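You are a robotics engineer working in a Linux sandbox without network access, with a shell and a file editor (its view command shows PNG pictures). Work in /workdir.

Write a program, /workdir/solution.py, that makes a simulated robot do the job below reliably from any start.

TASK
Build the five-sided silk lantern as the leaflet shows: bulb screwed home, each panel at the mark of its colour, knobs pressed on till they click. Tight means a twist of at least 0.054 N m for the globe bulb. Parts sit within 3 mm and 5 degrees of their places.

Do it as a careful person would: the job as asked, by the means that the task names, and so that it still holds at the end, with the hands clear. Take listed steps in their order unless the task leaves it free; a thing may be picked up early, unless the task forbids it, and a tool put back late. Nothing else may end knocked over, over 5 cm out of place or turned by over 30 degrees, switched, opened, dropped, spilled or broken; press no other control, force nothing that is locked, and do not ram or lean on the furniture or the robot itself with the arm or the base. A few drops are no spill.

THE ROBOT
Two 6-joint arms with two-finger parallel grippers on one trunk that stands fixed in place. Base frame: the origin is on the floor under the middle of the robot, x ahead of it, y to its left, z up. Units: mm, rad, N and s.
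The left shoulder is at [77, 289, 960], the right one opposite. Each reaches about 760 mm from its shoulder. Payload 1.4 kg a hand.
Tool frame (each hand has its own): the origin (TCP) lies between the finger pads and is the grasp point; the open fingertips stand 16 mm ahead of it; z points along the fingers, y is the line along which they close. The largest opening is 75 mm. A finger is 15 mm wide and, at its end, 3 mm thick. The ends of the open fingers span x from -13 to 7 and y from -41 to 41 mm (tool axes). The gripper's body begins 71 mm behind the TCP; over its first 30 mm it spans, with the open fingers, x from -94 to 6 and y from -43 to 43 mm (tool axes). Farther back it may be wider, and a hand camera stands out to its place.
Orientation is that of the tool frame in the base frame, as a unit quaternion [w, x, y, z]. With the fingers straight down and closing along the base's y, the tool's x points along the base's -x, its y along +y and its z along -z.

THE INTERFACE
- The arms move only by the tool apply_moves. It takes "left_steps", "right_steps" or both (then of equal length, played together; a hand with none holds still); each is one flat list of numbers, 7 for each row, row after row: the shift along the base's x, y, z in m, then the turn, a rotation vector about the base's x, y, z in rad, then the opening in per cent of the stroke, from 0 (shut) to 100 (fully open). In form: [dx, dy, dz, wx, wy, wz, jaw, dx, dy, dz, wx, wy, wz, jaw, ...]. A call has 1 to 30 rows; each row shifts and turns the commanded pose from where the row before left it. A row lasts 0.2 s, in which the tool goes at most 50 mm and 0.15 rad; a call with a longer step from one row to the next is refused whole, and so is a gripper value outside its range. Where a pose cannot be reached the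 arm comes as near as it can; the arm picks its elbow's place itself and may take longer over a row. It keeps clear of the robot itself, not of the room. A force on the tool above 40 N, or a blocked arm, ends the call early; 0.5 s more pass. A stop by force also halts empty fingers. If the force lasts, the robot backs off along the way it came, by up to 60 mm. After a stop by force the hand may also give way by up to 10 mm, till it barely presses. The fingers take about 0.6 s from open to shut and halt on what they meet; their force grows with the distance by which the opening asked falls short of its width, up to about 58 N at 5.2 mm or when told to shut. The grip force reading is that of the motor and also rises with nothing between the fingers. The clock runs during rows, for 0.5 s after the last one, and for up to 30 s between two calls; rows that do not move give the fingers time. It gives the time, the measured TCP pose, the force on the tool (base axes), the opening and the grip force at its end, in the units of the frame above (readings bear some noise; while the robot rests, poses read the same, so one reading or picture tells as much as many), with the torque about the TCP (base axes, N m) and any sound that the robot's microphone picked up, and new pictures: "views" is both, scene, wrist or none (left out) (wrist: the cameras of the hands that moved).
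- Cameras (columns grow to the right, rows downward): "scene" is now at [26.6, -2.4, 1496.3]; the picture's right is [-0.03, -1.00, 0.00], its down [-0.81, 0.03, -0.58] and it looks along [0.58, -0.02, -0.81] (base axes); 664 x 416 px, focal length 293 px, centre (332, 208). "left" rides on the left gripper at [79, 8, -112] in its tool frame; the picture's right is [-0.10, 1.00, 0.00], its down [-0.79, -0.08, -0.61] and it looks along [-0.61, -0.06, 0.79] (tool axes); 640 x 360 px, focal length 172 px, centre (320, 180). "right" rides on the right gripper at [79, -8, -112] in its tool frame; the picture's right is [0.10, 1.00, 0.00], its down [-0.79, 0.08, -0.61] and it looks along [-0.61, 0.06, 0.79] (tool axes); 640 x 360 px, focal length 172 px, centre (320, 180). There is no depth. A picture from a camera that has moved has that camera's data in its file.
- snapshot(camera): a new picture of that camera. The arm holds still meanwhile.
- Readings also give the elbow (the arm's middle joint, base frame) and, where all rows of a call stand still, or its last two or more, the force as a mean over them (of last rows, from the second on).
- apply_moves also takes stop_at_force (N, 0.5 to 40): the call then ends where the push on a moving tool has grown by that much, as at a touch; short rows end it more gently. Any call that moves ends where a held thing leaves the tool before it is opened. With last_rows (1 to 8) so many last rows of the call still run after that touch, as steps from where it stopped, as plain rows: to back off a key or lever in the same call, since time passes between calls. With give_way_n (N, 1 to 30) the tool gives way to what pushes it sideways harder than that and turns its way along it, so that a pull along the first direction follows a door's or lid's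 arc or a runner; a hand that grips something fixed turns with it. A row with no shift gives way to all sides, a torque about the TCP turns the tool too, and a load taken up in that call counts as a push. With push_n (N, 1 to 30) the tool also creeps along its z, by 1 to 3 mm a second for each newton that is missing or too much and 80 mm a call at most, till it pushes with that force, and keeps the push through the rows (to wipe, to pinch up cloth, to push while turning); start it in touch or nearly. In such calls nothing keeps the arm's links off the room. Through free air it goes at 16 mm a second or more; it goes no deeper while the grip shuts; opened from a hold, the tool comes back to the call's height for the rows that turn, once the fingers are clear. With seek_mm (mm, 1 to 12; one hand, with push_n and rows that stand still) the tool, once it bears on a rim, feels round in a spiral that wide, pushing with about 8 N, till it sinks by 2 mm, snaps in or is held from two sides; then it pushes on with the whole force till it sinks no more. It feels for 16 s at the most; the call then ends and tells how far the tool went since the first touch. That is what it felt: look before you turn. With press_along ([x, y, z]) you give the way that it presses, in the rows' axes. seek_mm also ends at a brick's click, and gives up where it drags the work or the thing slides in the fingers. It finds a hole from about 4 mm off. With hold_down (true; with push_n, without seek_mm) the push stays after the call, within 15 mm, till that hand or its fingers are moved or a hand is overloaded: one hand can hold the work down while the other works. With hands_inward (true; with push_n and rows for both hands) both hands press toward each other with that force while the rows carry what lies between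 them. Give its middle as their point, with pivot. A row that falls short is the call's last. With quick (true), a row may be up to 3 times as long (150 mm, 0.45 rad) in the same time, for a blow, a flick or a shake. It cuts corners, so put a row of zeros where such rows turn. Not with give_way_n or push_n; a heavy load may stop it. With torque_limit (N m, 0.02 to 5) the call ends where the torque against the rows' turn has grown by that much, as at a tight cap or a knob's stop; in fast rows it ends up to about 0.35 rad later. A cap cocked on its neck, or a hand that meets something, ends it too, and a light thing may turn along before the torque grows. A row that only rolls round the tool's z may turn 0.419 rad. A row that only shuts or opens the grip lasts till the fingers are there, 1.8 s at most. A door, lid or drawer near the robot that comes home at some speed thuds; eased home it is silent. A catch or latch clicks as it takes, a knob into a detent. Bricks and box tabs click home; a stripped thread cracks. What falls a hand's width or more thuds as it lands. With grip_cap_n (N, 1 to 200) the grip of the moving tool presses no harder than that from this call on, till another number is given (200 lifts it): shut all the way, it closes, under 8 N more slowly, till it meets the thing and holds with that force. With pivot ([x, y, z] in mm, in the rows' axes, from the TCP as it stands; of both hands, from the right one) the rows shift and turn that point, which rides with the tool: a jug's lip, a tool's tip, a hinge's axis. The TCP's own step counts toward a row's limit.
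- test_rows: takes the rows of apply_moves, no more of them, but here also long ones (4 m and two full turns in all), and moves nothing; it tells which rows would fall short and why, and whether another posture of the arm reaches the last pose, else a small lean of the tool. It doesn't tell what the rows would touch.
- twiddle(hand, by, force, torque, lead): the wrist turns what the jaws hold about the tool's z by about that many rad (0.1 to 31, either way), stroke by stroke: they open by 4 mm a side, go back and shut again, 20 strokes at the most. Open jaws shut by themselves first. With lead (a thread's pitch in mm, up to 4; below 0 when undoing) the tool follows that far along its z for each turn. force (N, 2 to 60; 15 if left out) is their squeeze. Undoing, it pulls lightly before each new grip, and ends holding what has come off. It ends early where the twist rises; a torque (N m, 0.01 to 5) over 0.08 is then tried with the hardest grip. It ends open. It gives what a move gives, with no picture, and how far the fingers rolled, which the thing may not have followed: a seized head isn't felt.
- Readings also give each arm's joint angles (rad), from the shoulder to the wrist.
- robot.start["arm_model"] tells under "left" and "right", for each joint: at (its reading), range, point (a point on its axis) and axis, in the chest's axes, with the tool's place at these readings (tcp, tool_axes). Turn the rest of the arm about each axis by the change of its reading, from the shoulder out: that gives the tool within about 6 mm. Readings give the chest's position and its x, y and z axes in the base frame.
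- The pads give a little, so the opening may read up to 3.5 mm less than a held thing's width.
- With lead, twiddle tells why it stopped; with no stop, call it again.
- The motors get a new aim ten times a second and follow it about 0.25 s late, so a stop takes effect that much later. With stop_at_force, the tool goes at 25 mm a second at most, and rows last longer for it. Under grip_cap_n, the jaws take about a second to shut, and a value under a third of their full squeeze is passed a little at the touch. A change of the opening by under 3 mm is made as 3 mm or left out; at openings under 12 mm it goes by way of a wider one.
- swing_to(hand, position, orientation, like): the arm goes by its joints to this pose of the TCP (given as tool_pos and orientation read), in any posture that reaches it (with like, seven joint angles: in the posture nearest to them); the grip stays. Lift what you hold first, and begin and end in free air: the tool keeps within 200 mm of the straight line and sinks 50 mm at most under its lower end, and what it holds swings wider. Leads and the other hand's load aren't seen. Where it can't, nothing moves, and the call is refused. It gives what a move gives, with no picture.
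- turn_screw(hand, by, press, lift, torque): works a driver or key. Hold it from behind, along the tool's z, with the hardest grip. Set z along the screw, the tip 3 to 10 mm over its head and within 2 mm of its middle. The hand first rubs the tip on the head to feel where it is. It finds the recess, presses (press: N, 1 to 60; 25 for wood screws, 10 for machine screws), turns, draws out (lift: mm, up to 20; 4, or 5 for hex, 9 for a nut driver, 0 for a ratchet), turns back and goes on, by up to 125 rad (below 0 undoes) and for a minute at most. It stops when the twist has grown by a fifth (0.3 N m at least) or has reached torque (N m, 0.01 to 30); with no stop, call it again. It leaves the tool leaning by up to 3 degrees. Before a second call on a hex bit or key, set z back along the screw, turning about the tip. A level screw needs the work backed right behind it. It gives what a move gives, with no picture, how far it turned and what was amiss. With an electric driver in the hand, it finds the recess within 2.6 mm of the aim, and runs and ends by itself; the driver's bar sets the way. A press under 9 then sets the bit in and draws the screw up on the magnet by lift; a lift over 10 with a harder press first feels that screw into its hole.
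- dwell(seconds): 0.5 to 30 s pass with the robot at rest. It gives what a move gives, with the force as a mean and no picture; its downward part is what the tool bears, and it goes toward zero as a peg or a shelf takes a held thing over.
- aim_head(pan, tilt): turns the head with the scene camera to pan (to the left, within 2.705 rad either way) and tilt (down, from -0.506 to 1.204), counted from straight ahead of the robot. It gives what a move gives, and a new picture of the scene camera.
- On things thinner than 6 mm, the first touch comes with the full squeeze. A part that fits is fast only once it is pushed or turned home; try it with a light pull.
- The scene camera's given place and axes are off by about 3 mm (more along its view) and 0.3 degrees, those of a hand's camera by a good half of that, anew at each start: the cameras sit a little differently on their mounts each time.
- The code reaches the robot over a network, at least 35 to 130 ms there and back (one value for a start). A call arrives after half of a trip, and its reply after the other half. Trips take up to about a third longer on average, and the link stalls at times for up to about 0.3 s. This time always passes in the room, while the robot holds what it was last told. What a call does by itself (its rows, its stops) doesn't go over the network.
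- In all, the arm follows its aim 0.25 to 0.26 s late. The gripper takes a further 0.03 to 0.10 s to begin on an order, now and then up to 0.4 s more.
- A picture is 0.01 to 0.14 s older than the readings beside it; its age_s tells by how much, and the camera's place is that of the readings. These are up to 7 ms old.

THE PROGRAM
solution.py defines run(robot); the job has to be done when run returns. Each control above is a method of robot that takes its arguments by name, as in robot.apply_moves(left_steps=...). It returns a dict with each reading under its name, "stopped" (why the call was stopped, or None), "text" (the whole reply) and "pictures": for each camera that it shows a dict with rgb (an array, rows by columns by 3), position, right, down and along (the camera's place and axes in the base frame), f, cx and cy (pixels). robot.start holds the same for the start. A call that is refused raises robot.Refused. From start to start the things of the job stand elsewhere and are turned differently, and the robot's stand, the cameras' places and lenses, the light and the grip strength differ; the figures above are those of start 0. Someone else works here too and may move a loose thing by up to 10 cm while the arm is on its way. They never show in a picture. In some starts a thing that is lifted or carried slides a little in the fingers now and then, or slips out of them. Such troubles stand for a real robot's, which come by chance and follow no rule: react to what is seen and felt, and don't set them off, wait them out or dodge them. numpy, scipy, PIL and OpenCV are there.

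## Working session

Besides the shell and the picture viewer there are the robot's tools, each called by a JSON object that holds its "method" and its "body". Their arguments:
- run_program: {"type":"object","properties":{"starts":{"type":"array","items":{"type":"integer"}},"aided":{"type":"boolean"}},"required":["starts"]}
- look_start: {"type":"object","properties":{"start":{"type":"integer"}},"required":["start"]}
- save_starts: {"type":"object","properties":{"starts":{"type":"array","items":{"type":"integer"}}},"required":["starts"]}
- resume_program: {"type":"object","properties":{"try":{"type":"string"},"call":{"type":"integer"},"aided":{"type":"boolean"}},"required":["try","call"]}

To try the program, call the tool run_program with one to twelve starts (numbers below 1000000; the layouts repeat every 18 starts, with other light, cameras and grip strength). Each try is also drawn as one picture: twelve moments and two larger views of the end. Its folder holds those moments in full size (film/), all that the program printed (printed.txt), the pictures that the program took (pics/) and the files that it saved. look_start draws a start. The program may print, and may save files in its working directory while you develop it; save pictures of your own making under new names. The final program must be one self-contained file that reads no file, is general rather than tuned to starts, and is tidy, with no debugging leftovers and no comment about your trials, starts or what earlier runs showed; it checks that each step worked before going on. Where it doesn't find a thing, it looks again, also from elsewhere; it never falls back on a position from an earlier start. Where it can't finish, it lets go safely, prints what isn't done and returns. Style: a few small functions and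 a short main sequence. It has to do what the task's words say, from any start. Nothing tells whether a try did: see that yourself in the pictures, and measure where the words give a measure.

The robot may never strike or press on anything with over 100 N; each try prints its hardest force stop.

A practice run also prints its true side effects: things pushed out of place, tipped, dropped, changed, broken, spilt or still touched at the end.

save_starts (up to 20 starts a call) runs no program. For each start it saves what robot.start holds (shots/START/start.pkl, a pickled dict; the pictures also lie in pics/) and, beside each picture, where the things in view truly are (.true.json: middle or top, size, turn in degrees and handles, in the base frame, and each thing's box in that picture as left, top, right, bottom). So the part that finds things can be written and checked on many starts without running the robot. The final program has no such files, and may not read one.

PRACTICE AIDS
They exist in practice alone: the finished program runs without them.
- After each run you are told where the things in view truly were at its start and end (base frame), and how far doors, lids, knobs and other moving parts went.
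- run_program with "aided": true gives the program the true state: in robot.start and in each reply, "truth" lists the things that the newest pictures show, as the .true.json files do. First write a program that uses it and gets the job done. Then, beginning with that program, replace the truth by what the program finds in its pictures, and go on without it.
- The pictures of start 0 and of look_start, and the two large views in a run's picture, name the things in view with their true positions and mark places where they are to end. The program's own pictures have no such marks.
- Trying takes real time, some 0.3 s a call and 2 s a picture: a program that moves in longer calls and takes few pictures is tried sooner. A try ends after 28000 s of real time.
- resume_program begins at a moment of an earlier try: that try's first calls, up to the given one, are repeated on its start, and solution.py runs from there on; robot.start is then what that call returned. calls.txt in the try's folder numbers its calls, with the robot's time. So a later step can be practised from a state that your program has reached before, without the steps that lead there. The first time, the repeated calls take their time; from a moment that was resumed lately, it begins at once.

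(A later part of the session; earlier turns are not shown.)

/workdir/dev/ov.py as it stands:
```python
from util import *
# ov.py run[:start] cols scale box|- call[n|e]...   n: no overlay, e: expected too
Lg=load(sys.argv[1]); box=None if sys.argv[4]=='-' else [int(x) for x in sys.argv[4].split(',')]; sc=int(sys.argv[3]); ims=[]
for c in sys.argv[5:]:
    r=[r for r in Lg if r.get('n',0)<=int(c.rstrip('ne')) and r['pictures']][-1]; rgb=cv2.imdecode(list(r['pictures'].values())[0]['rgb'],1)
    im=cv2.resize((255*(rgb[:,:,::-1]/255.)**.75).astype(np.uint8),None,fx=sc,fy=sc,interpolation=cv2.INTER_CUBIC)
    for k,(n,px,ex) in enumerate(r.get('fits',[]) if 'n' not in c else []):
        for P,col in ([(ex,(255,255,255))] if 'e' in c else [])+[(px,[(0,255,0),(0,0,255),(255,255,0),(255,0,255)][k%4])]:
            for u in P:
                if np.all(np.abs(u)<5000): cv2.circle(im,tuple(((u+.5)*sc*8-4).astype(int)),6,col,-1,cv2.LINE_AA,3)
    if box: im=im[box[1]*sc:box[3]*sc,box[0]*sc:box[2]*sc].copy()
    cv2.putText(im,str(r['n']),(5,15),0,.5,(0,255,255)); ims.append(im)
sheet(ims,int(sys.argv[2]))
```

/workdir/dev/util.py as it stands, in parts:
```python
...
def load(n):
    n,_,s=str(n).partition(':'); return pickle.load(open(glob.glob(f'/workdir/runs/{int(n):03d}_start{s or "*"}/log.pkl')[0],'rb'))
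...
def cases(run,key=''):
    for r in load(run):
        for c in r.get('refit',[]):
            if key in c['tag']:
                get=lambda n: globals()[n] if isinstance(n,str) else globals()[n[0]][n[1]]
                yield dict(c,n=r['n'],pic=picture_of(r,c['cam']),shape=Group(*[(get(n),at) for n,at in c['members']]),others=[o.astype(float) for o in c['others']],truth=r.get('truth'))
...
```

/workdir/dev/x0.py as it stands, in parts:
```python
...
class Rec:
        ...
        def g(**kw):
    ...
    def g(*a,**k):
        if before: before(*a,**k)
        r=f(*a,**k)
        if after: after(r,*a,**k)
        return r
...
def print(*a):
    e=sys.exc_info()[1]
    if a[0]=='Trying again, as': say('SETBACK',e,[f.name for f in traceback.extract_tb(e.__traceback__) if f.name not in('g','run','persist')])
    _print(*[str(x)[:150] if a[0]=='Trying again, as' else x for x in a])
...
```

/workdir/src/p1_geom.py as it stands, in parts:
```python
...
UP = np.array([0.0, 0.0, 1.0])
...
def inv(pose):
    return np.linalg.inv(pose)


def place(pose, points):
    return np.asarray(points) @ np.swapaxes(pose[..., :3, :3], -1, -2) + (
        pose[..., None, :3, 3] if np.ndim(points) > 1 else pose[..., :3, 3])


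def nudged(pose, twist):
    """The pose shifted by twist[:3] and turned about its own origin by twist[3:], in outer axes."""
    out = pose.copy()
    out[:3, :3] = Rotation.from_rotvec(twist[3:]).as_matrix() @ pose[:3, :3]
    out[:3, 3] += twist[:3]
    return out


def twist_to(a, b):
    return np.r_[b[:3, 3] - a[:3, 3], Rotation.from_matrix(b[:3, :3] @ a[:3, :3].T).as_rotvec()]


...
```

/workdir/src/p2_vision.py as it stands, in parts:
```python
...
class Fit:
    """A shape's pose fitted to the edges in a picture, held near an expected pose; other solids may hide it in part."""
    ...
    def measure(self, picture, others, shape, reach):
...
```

View /workdir/tmp/a.png

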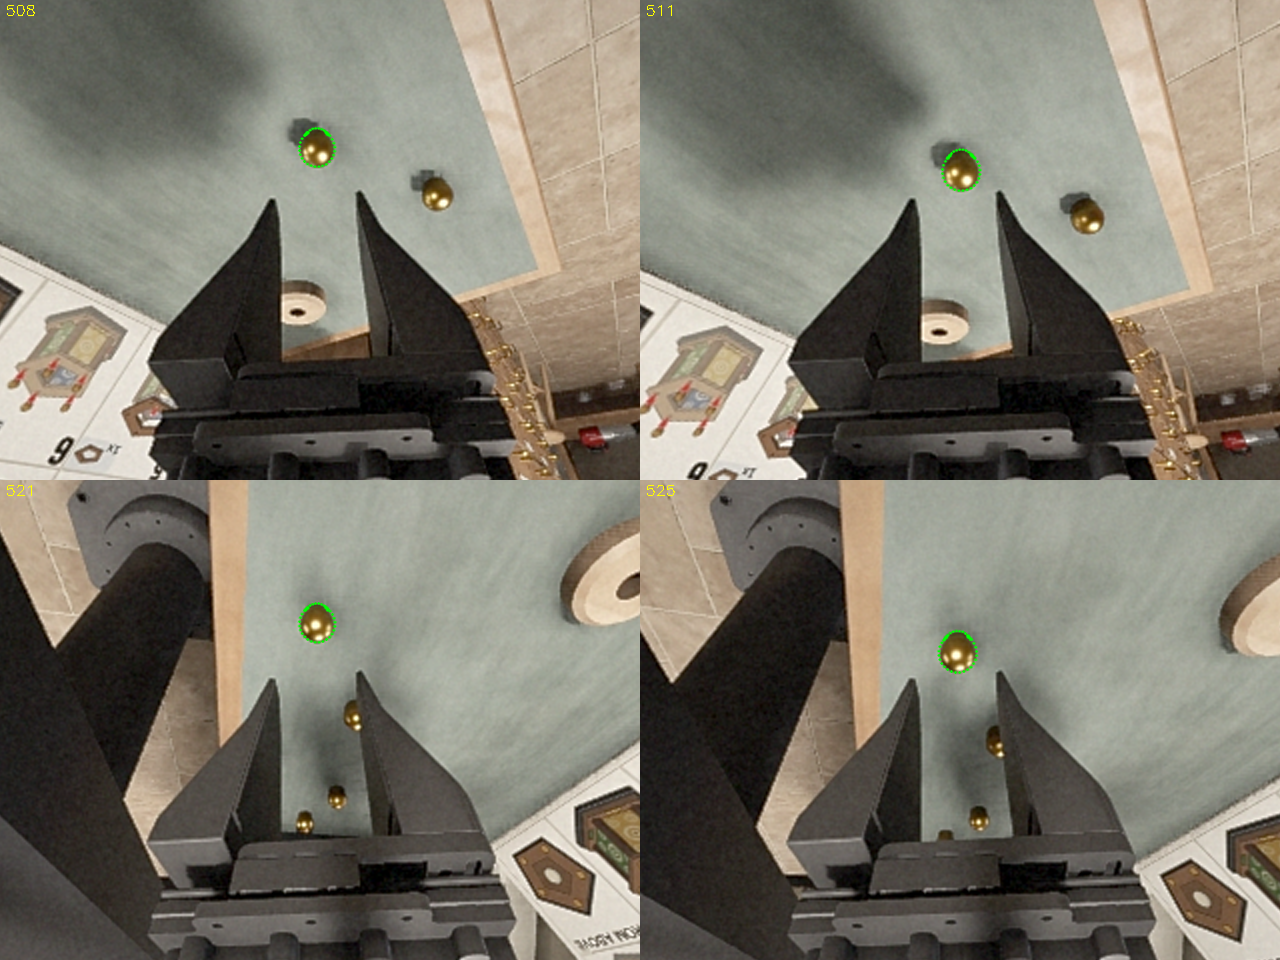

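```bash
cd /workdir && for f in runs/03[5-8]_start*/say.txt; do echo $f; awk '/TAKE bulb/,/truth bulb/' $f | grep -B3 -A5 -m1 " bear " | cut -c1-110; done 2>/dev/null | head -120; cd dev; python - <<'E'
import pickle
L=pickle.load(open('/workdir/runs/038_start2/log.pkl','rb'))
r=L[647]; print({k:v for k,v in r.items() if k not in('truth','pictures','follow','text')})
E
```

```text
runs/035_start1/say.txt
112    dip [-1.3 -0.5 7.6 -0.1 0.5 0.0] F [0.4 0.7 1.5] o 38.9
115    dip [-1.1 -0.4 3.7 -0.2 0.6 0.1] F [-1.6 -0.7 2.9] o 38.9
116    glide [-0.4 -0.8 3.6 -0.4 0.1 -0.2] F [-3.2 -1.0 5.5] o 38.9
117    bear [-0.8 -1.4 2.6 -0.6 0.2 -0.3] F [-2.9 -0.4 6.9] o 38.9
118    bear [-0.0 -1.2 3.8 -0.5 -0.0 -0.4] F [-3.6 -0.7 6.0] o 38.9
121     l see base 299/0.80 [1.0 -0.6 1.1 -0.2 -0.2 0.1] 
121     l see bulb 38/0.70 [-0.3 -0.6 1.0 0.3 0.3 -0.0] 
121    truth bulb [-0.3 -0.2 84.0] y-85 t0;
runs/035_start2/say.txt
90    dip [0.7 2.0 6.0 0.7 -0.2 -0.0] F [0.2 -0.1 1.0] o 39.2
91    dip [0.7 2.9 0.6 1.4 -0.2 0.1] F [0.1 -0.0 0.8] o 39.2
92    glide [0.6 0.8 -0.7 0.8 -0.2 0.5] F [0.3 -2.6 1.2] o 39.0
93    bear [0.5 0.9 -0.9 0.6 -0.2 0.6] F [0.7 -4.0 3.9] o 38.8
94    bear [0.4 0.6 -0.7 0.5 -0.2 0.6] F [0.7 -2.6 0.6] o 38.8
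97     r see base 327/0.92 [0.2 0.8 0.4 0.2 0.2 0.0] 
97     r see bulb 40/0.98 [-0.1 -0.1 0.2 0.1 -0.1 -0.0] 
97    truth bulb [0.1 -0.6 84.0] y-102 t0;
runs/035_start6/say.txt
56    dip [1.5 0.4 7.1 0.3 -0.3 0.0] F [0.1 -0.2 1.9] o 39.4
58    dip [3.2 1.4 1.5 0.5 -0.4 -0.1] F [-0.4 -1.1 1.0] o 39.4
59    glide [3.2 1.1 1.1 0.4 -0.4 -0.0] F [-0.3 -0.8 4.1] o 39.4
60    bear [2.9 1.1 0.2 0.4 -0.3 -0.1] F [-1.5 -0.5 6.2] o 39.4
61    bear [3.3 0.6 1.1 0.3 -0.4 -0.1] F [-3.0 -1.5 5.1] o 39.4
64     l see base 311/0.88 [0.3 0.9 -0.5 0.1 -0.1 -0.1] 
64     l see bulb 40/0.73 [-0.5 -0.4 1.1 0.1 0.7 -0.0] 
64    truth bulb [0.1 0.2 84.0] y-69 t0;
runs/036_start2/say.txt
runs/036_start3/say.txt
runs/036_start6/say.txt
57    dip [1.9 1.0 6.7 0.5 -0.5 -0.0] F [0.0 -0.7 1.1] o 39.6
59    dip [3.3 1.0 1.1 0.5 -0.6 -0.3] F [-0.6 0.1 3.1] o 39.6
60    glide [3.2 0.8 0.9 0.4 -0.6 -0.2] F [-0.0 -0.8 3.5] o 39.6
61    bear [3.0 1.0 -0.0 0.5 -0.5 -0.3] F [-0.4 -0.8 5.4] o 39.6
62    bear [3.7 0.9 0.9 0.5 -0.7 -0.3] F [-1.3 -1.0 4.4] o 39.6
65     l see base 311/0.89 [-0.2 1.0 -0.4 0.1 -0.1 -0.0] 
65     l see bulb 43/0.78 [-0.5 -0.3 1.2 -0.1 0.7 -0.0] 
65    truth bulb [0.2 0.9 84.0] y-69 t0;
runs/037_start2/say.txt
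55    dip [2.1 0.3 4.2 0.2 -0.8 0.1] F [1.4 2.4 -0.8] o 39.4
58    dip [1.2 -0.6 0.2 0.3 -0.7 0.1] F [0.0 0.5 4.1] o 39.4
59    glide [-0.7 -0.7 1.4 0.0 0.2 0.0] F [0.7 -2.4 3.9] o 39.4
60    bear [-0.2 -0.1 -0.7 -0.2 0.3 -0.4] F [-0.4 0.1 1.7] o 39.4
61    bear [-0.6 -0.2 0.2 -0.2 0.4 -0.4] F [-0.5 0.5 -0.8] o 39.4
64     l see base 324/0.93 [0.7 0.7 1.1 -0.0 -0.1 -0.0] 
64     l see bulb 41/1.00 [-0.1 -0.1 0.9 0.1 -0.1 -0.0] 
64    truth bulb [-0.3 -0.2 84.0] y-167 t0;
runs/037_start3/say.txt
49    dip [0.0 0.8 6.6 0.2 -0.1 -0.0] F [0.7 0.2 0.9] o 39.6
51    dip [-0.0 0.7 0.2 0.4 -0.2 -0.0] F [-0.2 1.8 2.0] o 39.6
52    glide [0.3 0.4 0.2 0.4 -0.1 0.0] F [0.4 -0.4 1.8] o 39.6
53    bear [-0.0 0.5 -0.6 0.5 0.5 0.2] F [0.4 -0.9 5.0] o 39.6
54    bear [-0.8 0.6 -0.1 0.5 0.7 0.2] F [0.3 0.1 3.0] o 39.6
57     l see base 297/0.93 [1.0 0.4 0.4 0.2 0.2 0.0] 
57     l see bulb 41/1.00 [-0.1 -0.0 0.4 0.0 -0.1 -0.0] 
57    truth bulb [0.3 -0.3 84.0] y29 t0;
runs/037_start6/say.txt
50    dip [0.7 0.8 7.4 0.6 -0.3 0.0] F [0.0 0.4 1.2] o 38.9
53    dip [3.7 0.7 0.0 0.3 -0.7 -0.3] F [-0.4 -0.1 1.3] o 38.7
54    glide [3.3 1.0 0.7 0.3 -0.6 -0.2] F [1.2 -0.4 -0.4] o 38.7
55    bear [2.9 1.4 0.1 0.4 -0.6 -0.1] F [2.3 0.8 2.0] o 38.7
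56    bear [3.3 1.6 0.7 0.4 -0.7 -0.1] F [1.7 -0.0 -0.5] o 38.7
59     l see base 319/0.88 [-0.2 1.3 -0.3 0.0 0.0 0.0] 
59     l see bulb 41/0.73 [1.0 -0.3 1.1 0.3 -0.7 0.0] 
59    truth bulb [0.1 0.6 84.0] y-101 t0;
runs/038_start10/say.txt
52    dip [0.2 0.3 6.1 -0.2 -0.4 -0.3] F [-0.4 -1.3 0.7] o 39.4
54    dip [-0.4 1.0 0.8 -0.3 -0.2 -0.3] F [0.3 -0.7 2.8] o 39.4
55    glide [-0.1 1.4 0.8 -0.0 0.1 -0.1] F [1.6 -0.6 2.9] o 39.4
56    bear [-1.1 0.7 0.2 0.0 0.6 0.0] F [1.1 0.1 5.8] o 39.4
57    bear [-1.1 1.2 0.6 0.1 0.8 -0.0] F [0.9 0.2 3.3] o 39.4
60     l see base 296/0.92 [-0.1 -1.2 1.1 -0.7 -0.0 -0.2] 
60     l see bulb 37/0.90 [0.3 -0.4 0.3 0.4 0.3 -0.0] 
60    truth bulb [0.3 0.5 84.0] y163 t0;
runs/038_start2/say.txt
56    dip [1.7 0.5 5.0 0.1 -0.7 0.1] F [0.3 1.8 0.6] o 39.4
58    dip [0.9 -0.3 -0.4 0.0 -0.6 -0.3] F [0.8 1.2 2.7] o 39.2
59    glide [0.0 -0.6 0.8 -0.1 -0.3 -0.2] F [-0.0 -2.8 3.3] o 39.2
60    bear [0.3 -0.1 -0.1 -0.0 -0.4 -0.1] F [-1.2 -1.3 2.4] o 39.2
61    bear [-0.2 -0.2 0.8 -0.0 -0.2 -0.1] F [-1.2 -1.2 -0.4] o 39.2
64     l see base 322/0.93 [1.1 0.6 1.6 -0.2 -0.3 0.1] 
64     l see bulb 41/1.00 [-0.0 -0.2 0.7 0.2 -0.0 -0.0] 
64    truth bulb [0.6 0.2 84.0] y-167 t0;
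runs/038_start3/say.txt
410    dip [0.2 -1.4 7.2 0.6 0.0 -0.0] F [-0.5 2.1 1.8] o 39.4
411    dip [0.1 -5.3 1.9 0.2 -0.1 -0.0] F [0.0 1.4 2.5] o 39.4
412    glide [-0.7 -8.0 -2.5 -1.2 0.2 0.2] F [-0.0 -3.3 0.9] o 39.4
413    bear [-0.4 -8.4 -3.5 -1.2 0.1 0.3] F [-0.2 -1.0 1.4] o 39.4
414    bear [-0.8 -8.1 -2.2 -1.1 0.3 0.2] F [0.3 -1.1 -0.2] o 39.4
417     l see base 283/0.82 [0.7 0.6 -0.4 0.0 -0.1 0.0] 
417     l see bulb 7/0.17 [0.5 0.0 -0.0 -0.0 0.4 0.0] BAD
417 SETBACK the bulb is not home ['set_bulb', 'build_in']
418 TAKE bulb right cost 0.1 lean 0 0 [332.8 -136.6 791.5]
runs/038_start6/say.txt
56    dip [0.2 0.7 7.9 0.1 0.4 0.1] F [0.2 0.0 2.3] o 39.6
59    dip [2.7 1.1 0.9 0.1 0.2 -0.3] F [-2.0 -1.2 2.7] o 39.6
60    glide [3.5 0.7 1.7 0.1 -0.3 -0.2] F [1.0 -0.4 1.8] o 39.6
61    bear [3.0 1.2 1.3 0.4 -0.4 -0.2] F [1.1 0.0 3.3] o 39.6
62    bear [3.5 1.1 1.8 0.3 -0.6 -0.1] F [0.8 -0.4 0.0] o 39.6
65     l see base 285/0.84 [0.1 0.9 -0.6 0.1 -0.1 -0.1] 
65     l see bulb 41/0.76 [-0.7 -0.5 1.1 -0.1 1.2 -0.0] 
65    truth bulb [0.1 -0.1 84.0] y-68 t0;
{'stopped': None, 'time': 1068.7, 'left_tool_pos': [220.5, 462.1, 992.6], 'left_orientation': [0.013, -0.017, 1.0, -0.012], 'left_wrist_force': [0.9, 0.6, 0.3], 'left_mean force': [0.92, 0.48, 0.57], 'left_wrist_torque': [0.01, -0.01, 0.02], 'left_opening': 54.0, 'left_grip_force': 0.0, 'left_joint angles': [-0.698, -0.044, 0.0, 1.813, 1.367, 1.534, -0.665], 'left_elbow': [65.9, 305.0, 1224.0], 'right_tool_pos': [317.9, -220.8, 911.6], 'right_orientation': [-0.012, 0.664, 0.748, -0.011], 'right_wrist_force': [0.3, -0.8, 18.4], 'right_mean force': [0.27, -0.17, 17.58], 'right_wrist_torque': [0.0, 0.1, -0.01], 'right_opening': 17.6, 'right_grip_force': 51.0, 'right_joint angles': [0.133, 0.045, 0.0, 2.054, 1.075, 1.567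, 1.585], 'right_elbow': [92.2, -296.1, 1224.0], "right joints allow a turn about the tool's z of": [0.349, -3.84], 'chest position': [-0.3, -0.0, 959.9], 'chest axes': [[1.0, 0.0, 0.0002], [0.0, 1.0, -0.0001], [-0.0002, 0.0001, 1.0]], 'head pan, tilt': [0.0, 1.0], 'heard': 'snap', 'call': 'apply_moves', 'n': 647, 'kw': {}}
```

```bash
cd /workdir/dev && cat > a62.py <<'E'
from util import *
class Fit2(Fit):
    def __init__(self, picture, others, shape, expected, covariance, start=None, reaches=(5, 4, 3, 2, 1.5),sig=0.4):
        self.pose = expected if start is None else start
        prior = block_diag(np.linalg.inv(covariance),sig**-2)
        for reach in reaches:
            rows, gaps, quality = self.measure(picture, others, shape, reach)
            rows=np.c_[rows,np.ones(len(rows))]
            step, off = np.zeros(7), np.r_[twist_to(self.pose, expected),0]
            for _ in range(5):
                misfit = gaps - rows @ step
                weights = (quality > 0.08) / (1 + (misfit / (0.3 * reach)) ** 2) ** 2 / self.EDGE_NOISE ** 2
                self.information = rows.T * weights @ rows
                step = np.linalg.solve(self.information + prior, rows.T @ (weights * gaps) + prior @ off)
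            self.pose = nudged(self.pose, step[:6])
        self.dil=step[6]
        self.count = int(((quality > 0.08) & (np.abs(misfit) < 0.6)).sum())
        self.share = self.count / max(len(gaps), 14)
if __name__=='__main__':
  for run in sys.argv[2:]:
    for c in list(cases(run,sys.argv[1]))[:6]:
        a=(c['pic'],c['others'],c['shape'],c['E'],c['cov']); f=Fit(*a); g=Fit2(*a,sig=0.6); R=c['cam'][:3,:3].T
        print(run,c['n'],c['tag'],'%.2f'%f.share,R@twist_to(c['E'],f.pose)[:3],'| %.2f'%g.share,R@twist_to(c['E'],g.pose)[:3],'dil %.2f'%g.dil,'dist %.0f'%np.linalg.norm(c['cam'][:3,3]-c['E'][:3,3]))
E
python a62.py bulb 38:2 38:3 38:6 38:10 37:3; python a62.py knob 38:2 38:10;  python a62.py 'held post' 38:2 38:10 38:6; python a62.py 'see base' 38:2 38:10 38:6
```

```text
38:2 36 l see bulb 0.23 [2.39 1.01 3.55] | 0.17 [1.96 1.4  2.04] dil -0.03 dist 237
38:2 39 l see bulb 0.73 [-0.33  0.34 -0.4 ] | 0.73 [-0.28  0.19 -0.04] dil 0.08 dist 218
38:2 43 l held bulb 0.66 [-0.21 -0.36 -0.37] | 0.66 [-0.21 -0.34 -0.21] dil 0.03 dist 185
38:2 45 l held bulb 0.63 [-0.05 -0.09  1.21] | 0.68 [-0.23 -0.34  0.04] dil -0.35 dist 185
38:2 48 l held bulb 0.68 [-0.18  0.07  1.01] | 0.71 [-0.29 -0.04  0.15] dil -0.24 dist 186
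38:2 64 l see bulb 1.00 [-0.18  0.1  -0.71] | 1.00 [-0.14 -0.08 -0.06] dil 0.12 dist 233
38:3 29 l see bulb 0.34 [ 3.19 -1.12  3.05] | 0.46 [ 9.11 -2.98 -4.55] dil 0.06 dist 229
38:3 31 l see bulb 0.98 [ 2.98 -0.44 -1.49] | 0.98 [ 2.86 -0.6  -0.66] dil 0.13 dist 213
38:3 38 l held bulb 0.90 [-0.08 -0.91  2.01] | 0.93 [ 0.   -0.48  0.1 ] dil -0.44 dist 182
38:3 40 l held bulb 0.66 [-0.15  0.22 -0.14] | 0.80 [-0.3  -0.45  0.04] dil -0.29 dist 184
38:3 45 l held bulb 0.73 [ 0.17  0.67 -0.77] | 0.85 [-0.18 -0.31  0.08] dil -0.26 dist 185
38:3 58 l held bulb 0.71 [0.39 0.7  0.41] | 0.73 [0.4  0.71 0.33] dil -0.02 dist 184
38:6 29 l see bulb 0.87 [ 5.95 -0.09  3.02] | 0.82 [5.83 0.43 1.06] dil -0.26 dist 210
38:6 32 l see bulb 0.83 [-0.8   0.29  0.58] | 0.83 [-0.86  0.41  0.11] dil -0.12 dist 194
38:6 39 l held bulb 0.74 [-0.2   0.63  1.86] | 0.76 [-0.14  0.63  1.29] dil -0.07 dist 153
38:6 41 l held bulb 0.56 [ 0.01  0.02 -0.22] | 0.54 [-0.05  0.01  0.44] dil 0.09 dist 154
38:6 47 l held bulb 0.54 [-0.04  0.06 -0.04] | 0.54 [ 0.01 -0.01  0.38] dil 0.04 dist 153
38:6 65 l see bulb 0.74 [-1.08  0.99  0.18] | 0.78 [-1.09  0.95  0.23] dil 0.03 dist 202
38:10 33 l see bulb 0.34 [-2.17 -2.33  4.35] | 0.32 [-1.58 -1.62  0.53] dil -0.29 dist 240
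38:10 36 l see bulb 0.90 [-0.21 -0.24 -0.3 ] | 0.90 [-0.16 -0.25 -0.16] dil 0.02 dist 221
38:10 41 l held bulb 0.46 [-1.39 -0.31 -0.05] | 0.51 [-1.34  0.41 -0.17] dil 0.40 dist 190
38:10 43 l held bulb 0.74 [-0.4   0.07  0.11] | 0.74 [-0.4   0.08  0.02] dil -0.02 dist 190
38:10 47 l held bulb 0.69 [ 0.03 -0.04  0.14] | 0.72 [ 0.   -0.    0.01] dil -0.02 dist 190
38:10 60 l see bulb 0.90 [ 0.46 -0.17 -0.21] | 0.90 [ 0.44 -0.19 -0.05] dil 0.03 dist 234
37:3 31 l see bulb 0.41 [4.25 0.62 6.29] | 0.39 [4.61 0.95 2.71] dil -0.38 dist 232
37:3 34 l see bulb 1.00 [1.3  0.36 1.1 ] | 1.00 [0.12 0.58 0.55] dil -0.16 dist 217
37:3 40 l held bulb 0.73 [-0.27 -0.16  0.78] | 0.73 [-0.25  0.07  0.18] dil -0.16 dist 185
37:3 42 l held bulb 0.56 [-0.07 -0.76  1.05] | 0.73 [-0.29 -0.7   0.13] dil -0.54 dist 185
37:3 45 l held bulb 0.63 [-0.12 -0.68  0.69] | 0.71 [-0.23 -0.56  0.04] dil -0.33 dist 186
37:3 57 l see bulb 1.00 [-0.05 -0.05 -0.37] | 1.00 [-0.02 -0.09 -0.05] dil 0.07 dist 227
38:2 615 r see knob 0.73 [-2.35 -2.88 -2.95] | 0.80 [-2.45 -3.15 -1.16] dil 0.21 dist 201
38:2 620 r see knob 0.76 [-0.02 -1.92 -2.68] | 0.76 [-0.12 -1.93 -0.92] dil 0.46 dist 185
38:2 626 r held knob 0.62 [ 0.21 -0.54 -0.42] | 0.77 [-0.11  0.01  0.  ] dil 0.37 dist 155
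38:2 628 r held knob 0.64 [ 0.05 -0.12 -0.08] | 0.60 [ 0.06 -0.14 -0.1 ] dil -0.04 dist 154
38:2 634 r held knob 0.68 [-0.08 -0.08 -0.07] | 0.71 [-0.18 -0.05 -0.04] dil 0.12 dist 154
38:2 656 r held knob 0.73 [-0.31  0.59  0.43] | 0.42 [-0.45  1.57  1.19] dil -0.05 dist 154
38:10 508 l see knob 0.76 [-0.41 -2.86 -3.81] | 0.78 [-0.39 -3.18 -2.49] dil 0.22 dist 208
38:10 511 l see knob 0.76 [ 0.19 -0.1  -0.7 ] | 0.82 [ 0.22 -0.23 -0.05] dil 0.14 dist 190
38:10 521 l see knob 0.89 [ 0.62 -4.58 -5.73] | 0.89 [ 0.6  -4.85 -4.59] dil 0.15 dist 209
38:10 525 l see knob 0.87 [-0.17 -0.22 -0.15] | 0.84 [-0.19 -0.25 -0.01] dil 0.04 dist 189
38:10 530 l held knob 0.74 [-0.42 -0.71 -0.54] | 0.79 [-0.13 -0.36 -0.27] dil 0.12 dist 156
38:10 532 l held knob 0.69 [-0.25  0.3   0.23] | 0.56 [-0.3   0.58  0.44] dil 0.19 dist 155
38:2 152 r held post 0.86 [-0.16  0.07  0.05] | 0.85 [-0.16  0.01 -0.  ] dil -0.03 dist 227
38:2 154 r held post 0.81 [0.17 0.08 0.03] | 0.80 [ 0.17  0.04 -0.  ] dil -0.02 dist 227
38:2 157 r held post 0.72 [ 0.12 -0.15 -0.12] | 0.74 [ 0.12 -0.21 -0.18] dil -0.03 dist 227
38:2 183 r held post 0.70 [-0.6   0.8   0.48] | 0.68 [-0.64  0.96  0.52] dil 0.12 dist 210
38:2 185 r held post 0.71 [ 0.21 -0.2  -0.33] | 0.71 [ 0.19 -0.35 -0.55] dil -0.14 dist 211
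38:2 190 r held post 0.69 [0.05 0.19 0.23] | 0.68 [0.07 0.09 0.13] dil -0.09 dist 210
38:10 141 r held post 0.78 [-0.13  0.68  0.65] | 0.77 [-0.14  0.06 -0.01] dil -0.19 dist 217
38:10 143 r held post 0.74 [ 0.03 -0.99 -1.41] | 0.76 [ 0.05 -1.31 -1.71] dil -0.16 dist 217
38:10 146 r held post 0.75 [ 0.03 -0.07 -0.55] | 0.74 [ 0.01 -0.67 -0.91] dil -0.26 dist 217
38:10 172 r held post 0.82 [ 0.02 -1.47 -1.08] | 0.81 [ 0.11 -1.8  -1.38] dil -0.18 dist 226
38:10 174 r held post 0.80 [0.12 0.13 0.13] | 0.84 [ 0.14 -0.    0.02] dil -0.08 dist 226
38:10 177 r held post 0.82 [0.02 0.21 0.2 ] | 0.82 [0.01 0.04 0.06] dil -0.12 dist 226
38:6 155 r held post 0.73 [-0.24 -2.04 -1.49] | 0.82 [-0.29 -2.24 -1.66] dil -0.16 dist 220
38:6 157 r held post 0.74 [-0.06 -2.61 -1.87] | 0.73 [-0.12 -2.78 -2.01] dil -0.12 dist 221
38:6 159 r held post 0.73 [ 0.18 -2.86 -2.07] | 0.76 [ 0.07 -3.01 -2.21] dil -0.14 dist 221
38:6 184 r held post 0.55 [ 0.35 -0.52 -0.92] | 0.56 [ 0.27 -0.97 -0.89] dil -0.21 dist 215
38:6 186 r held post 0.54 [0.11 0.   0.3 ] | 0.57 [-0.01 -0.26 -0.09] dil -0.36 dist 214
38:6 189 r held post 0.55 [-0.01  0.12  0.12] | 0.54 [ 0.16 -1.45 -1.18] dil -0.31 dist 214
38:2 7 l see base 0.91 [-6.61  4.22  2.08] | 0.92 [-6.6   4.04  2.39] dil 0.09 dist 278
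38:2 10 r see base 0.30 [ 4.41  3.95 -7.75] | 0.31 [ 4.44  3.27 -5.77] dil 0.32 dist 284
38:2 13 r see base 0.96 [1.24 1.3  0.62] | 0.96 [1.22 1.34 0.5 ] dil -0.05 dist 235
38:2 16 r see base 0.97 [0.44 0.11 0.16] | 0.96 [0.44 0.15 0.08] dil -0.05 dist 218
38:2 20 r see base 0.06 [1.75 0.26 1.12] | 0.08 [2.27 1.03 0.23] dil 0.16 dist 188
38:2 22 r see base 0.93 [-0.18  0.99 -0.  ] | 0.93 [-0.19  1.03 -0.1 ] dil -0.06 dist 190
38:10 7 l see base 0.34 [2.29 1.39 0.4 ] | 0.34 [ 2.13  2.03 -0.17] dil -0.12 dist 287
38:10 10 r see base 0.20 [-1.03  2.73  4.55] | 0.35 [-0.1   5.17  1.86] dil -0.20 dist 286
38:10 13 r see base 0.96 [-0.74  1.18  2.56] | 0.97 [-0.73  1.04  2.94] dil 0.15 dist 237
38:10 15 r see base 0.96 [-0.4   0.26  0.13] | 0.98 [-0.4   0.18  0.38] dil 0.13 dist 218
38:10 19 r see base 0.93 [ 3.61  2.6  -1.02] | 0.93 [ 3.61  2.56 -0.88] dil 0.12 dist 190
38:10 21 r see base 0.94 [-0.11  0.14 -1.21] | 0.94 [-0.09  0.1  -1.07] dil 0.11 dist 191
38:6 7 l see base 0.92 [-6.29 -1.39 -4.5 ] | 0.93 [-6.3  -1.52 -4.26] dil 0.07 dist 280
38:6 10 r see base 0.22 [ 0.67 -1.86  5.5 ] | 0.24 [ 0.59 -1.54  4.81] dil -0.10 dist 281
38:6 13 r see base 0.93 [-1.18 -2.49 -0.94] | 0.98 [-1.21 -2.78 -0.35] dil 0.26 dist 230
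38:6 15 r see base 0.95 [ 0.85 -0.68 -0.29] | 0.97 [ 0.84 -0.84  0.07] dil 0.21 dist 216
38:6 19 r see base 0.27 [-0.15 -0.79 -1.42] | 0.23 [-0.05 -1.19 -0.43] dil 0.14 dist 181
38:6 21 r see base 0.95 [-0.55  0.04  0.01] | 0.95 [-0.56 -0.03  0.19] dil 0.16 dist 182
```

```bash
cd /workdir/dev && sed -n '/^582 /,$p' ../runs/038_start10/say.txt | cut -c1-120 | head -12; cat > t.py <<'E'
from util import *
for run in('38:2','38:10'):
  L=load(run)
  for r in L:
    R=r.get('refit',[]); b=[c for c in R if 'see ring' in c['tag']]; h=[c for c in R if 'held knob' in c['tag']]
    if 'left_tool_pos' in r: last=r
    if not(b and h): continue
    T=r['truth']; tb=[t for t in T if 'ring' in t['name']][0]; tp=min([t for t in T if 'knob' in t['name']],key=lambda t:np.linalg.norm(np.array(t['centre'])-h[0]['pose'][:3,3]))
    dz_true=tp['centre'][2]-tb['centre'][2]; est=place(h[0]['pose'],10*UP)[2]-place(b[0]['pose'],5*UP)[2]
    print(run,r['n'],'true dz',dz_true,'est %.1f'%est,tp['centre'],tp['size'],tp['tilt'],tp.get('foot_top_z'))
  for r in L:
    if r['call']=='apply_moves' and r['kw'].get('grip_cap_n')==200 and r['n']>400:
        a='left' if r['left_opening']<r['right_opening'] else 'right'
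        print(r['n'],a,r[a+'_tool_pos'],r[a+'_opening'],r[a+'_grip_force'],r[a+'_mean force'])
E
python t.py; python ov.py 38:10 3 5 280,110,360,210 530 535 568; cp ../tmp/a.png ../tmp/b.png;  python ov.py 38:2 3 5 280,110,360,210 626 634 656; python -c "
import cv2,numpy as np; cv2.imwrite('/workdir/tmp/a.png',np.vstack([cv2.imread('/workdir/tmp/b.png'),cv2.imread('/workdir/tmp/a.png')]))"
```

```text
582    glide [-0.1 1.1 0.4 0.9 -0.1 -0.4] F [1.0 0.3 3.6] o 17.0
583    bear [0.1 -0.0 -1.1 1.2 -0.2 -0.4] F [0.5 1.2 11.2] o 17.0
584    bear [-0.1 -0.6 -1.3 1.1 -0.2 -0.3] F [0.4 0.5 13.8] o 17.0
585   [apply_moves]  heard: snap
585    bear [-0.7 -1.6 -2.8 0.9 -0.2 -0.3] F [0.4 0.1 17.1] o 17.0
586    bear [-0.8 -2.5 -3.6 0.7 -0.2 -0.3] F [0.6 0.9 21.6] o 17.0
587    bear [-1.4 -3.9 -5.6 0.3 -0.1 -0.2] F [0.3 0.5 24.5] o 16.7
588    bear [-1.6 -5.1 -8.1 -0.1 0.0 -0.1] F [0.0 0.7 27.5] o 16.7
589    bear [-1.7 -5.4 -8.5 -0.1 0.0 -0.2] F [-0.2 1.1 31.4] o 16.7
590    bear [-1.8 -5.6 -9.2 -0.1 -0.0 -0.2] F [0.4 1.4 36.6] o 16.7
591    bear [-1.6 -0.6 -1.3 1.6 -0.1 -0.2] F [0.4 -0.1 4.7] o 17.0
591 SETBACK the knob does not click ['set_knob', 'build_in', 'press']
38:2 628 true dz -140.0 est 55.0 [319.0, -32.0, 750.0] [20.0, 20.0, 20.0] 0 [740.0, 760.0]
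38:2 634 true dz -140.0 est 25.5 [319.0, -32.0, 750.0] [20.0, 20.0, 20.0] 0 [740.0, 760.0]
443 right [369.5, -457.8, 833.7] 3.2 51.1 [0.07, -0.47, 0.88]
512 right [379.9, -493.6, 832.3] 3.2 50.4 [0.05, -0.02, 0.62]
548 right [372.0, -521.0, 834.5] 3.2 51.0 [-0.35, -0.04, 1.1]
589 left [432.6, 187.4, 755.6] 34.0 50.4 [-1.34, 0.2, 0.24]
624 right [309.7, 139.5, 764.2] 17.6 51.4 [-1.45, -2.98, 1.01]
38:10 532 true dz -140.0 est 51.3 [311.0, 77.0, 750.0] [20.0, 20.0, 20.0] 0 [740.0, 760.0]
38:10 535 true dz -140.0 est 25.6 [311.0, 77.0, 750.0] [20.0, 20.0, 20.0] 0 [740.0, 760.0]
38:10 570 true dz 58.0 est 63.9 [273.0, -72.0, 948.0] [20.0, 20.0, 20.0] 2 [938.0, 959.0]
38:10 572 true dz 27.0 est 26.7 [274.0, -75.0, 917.0] [20.0, 20.0, 20.0] 1 [907.0, 927.0]
404 right [367.6, -310.7, 836.8] 3.1 54.5 [-0.13, 0.24, 1.76]
439 right [374.9, -332.7, 837.0] 3.1 54.5 [-0.26, -0.19, 1.98]
474 right [226.9, -489.9, 992.2] 20.1 0.0 [0.96, -0.7, 0.52]
516 left [318.3, 246.0, 764.3] 17.0 55.6 [-0.32, 0.48, 5.37]
528 left [278.1, 328.1, 763.7] 17.3 54.9 [-0.12, 0.49, 0.38]
566 left [218.7, 457.0, 1001.4] 11.9 0.0 [0.76, 0.62, 0.5]
```

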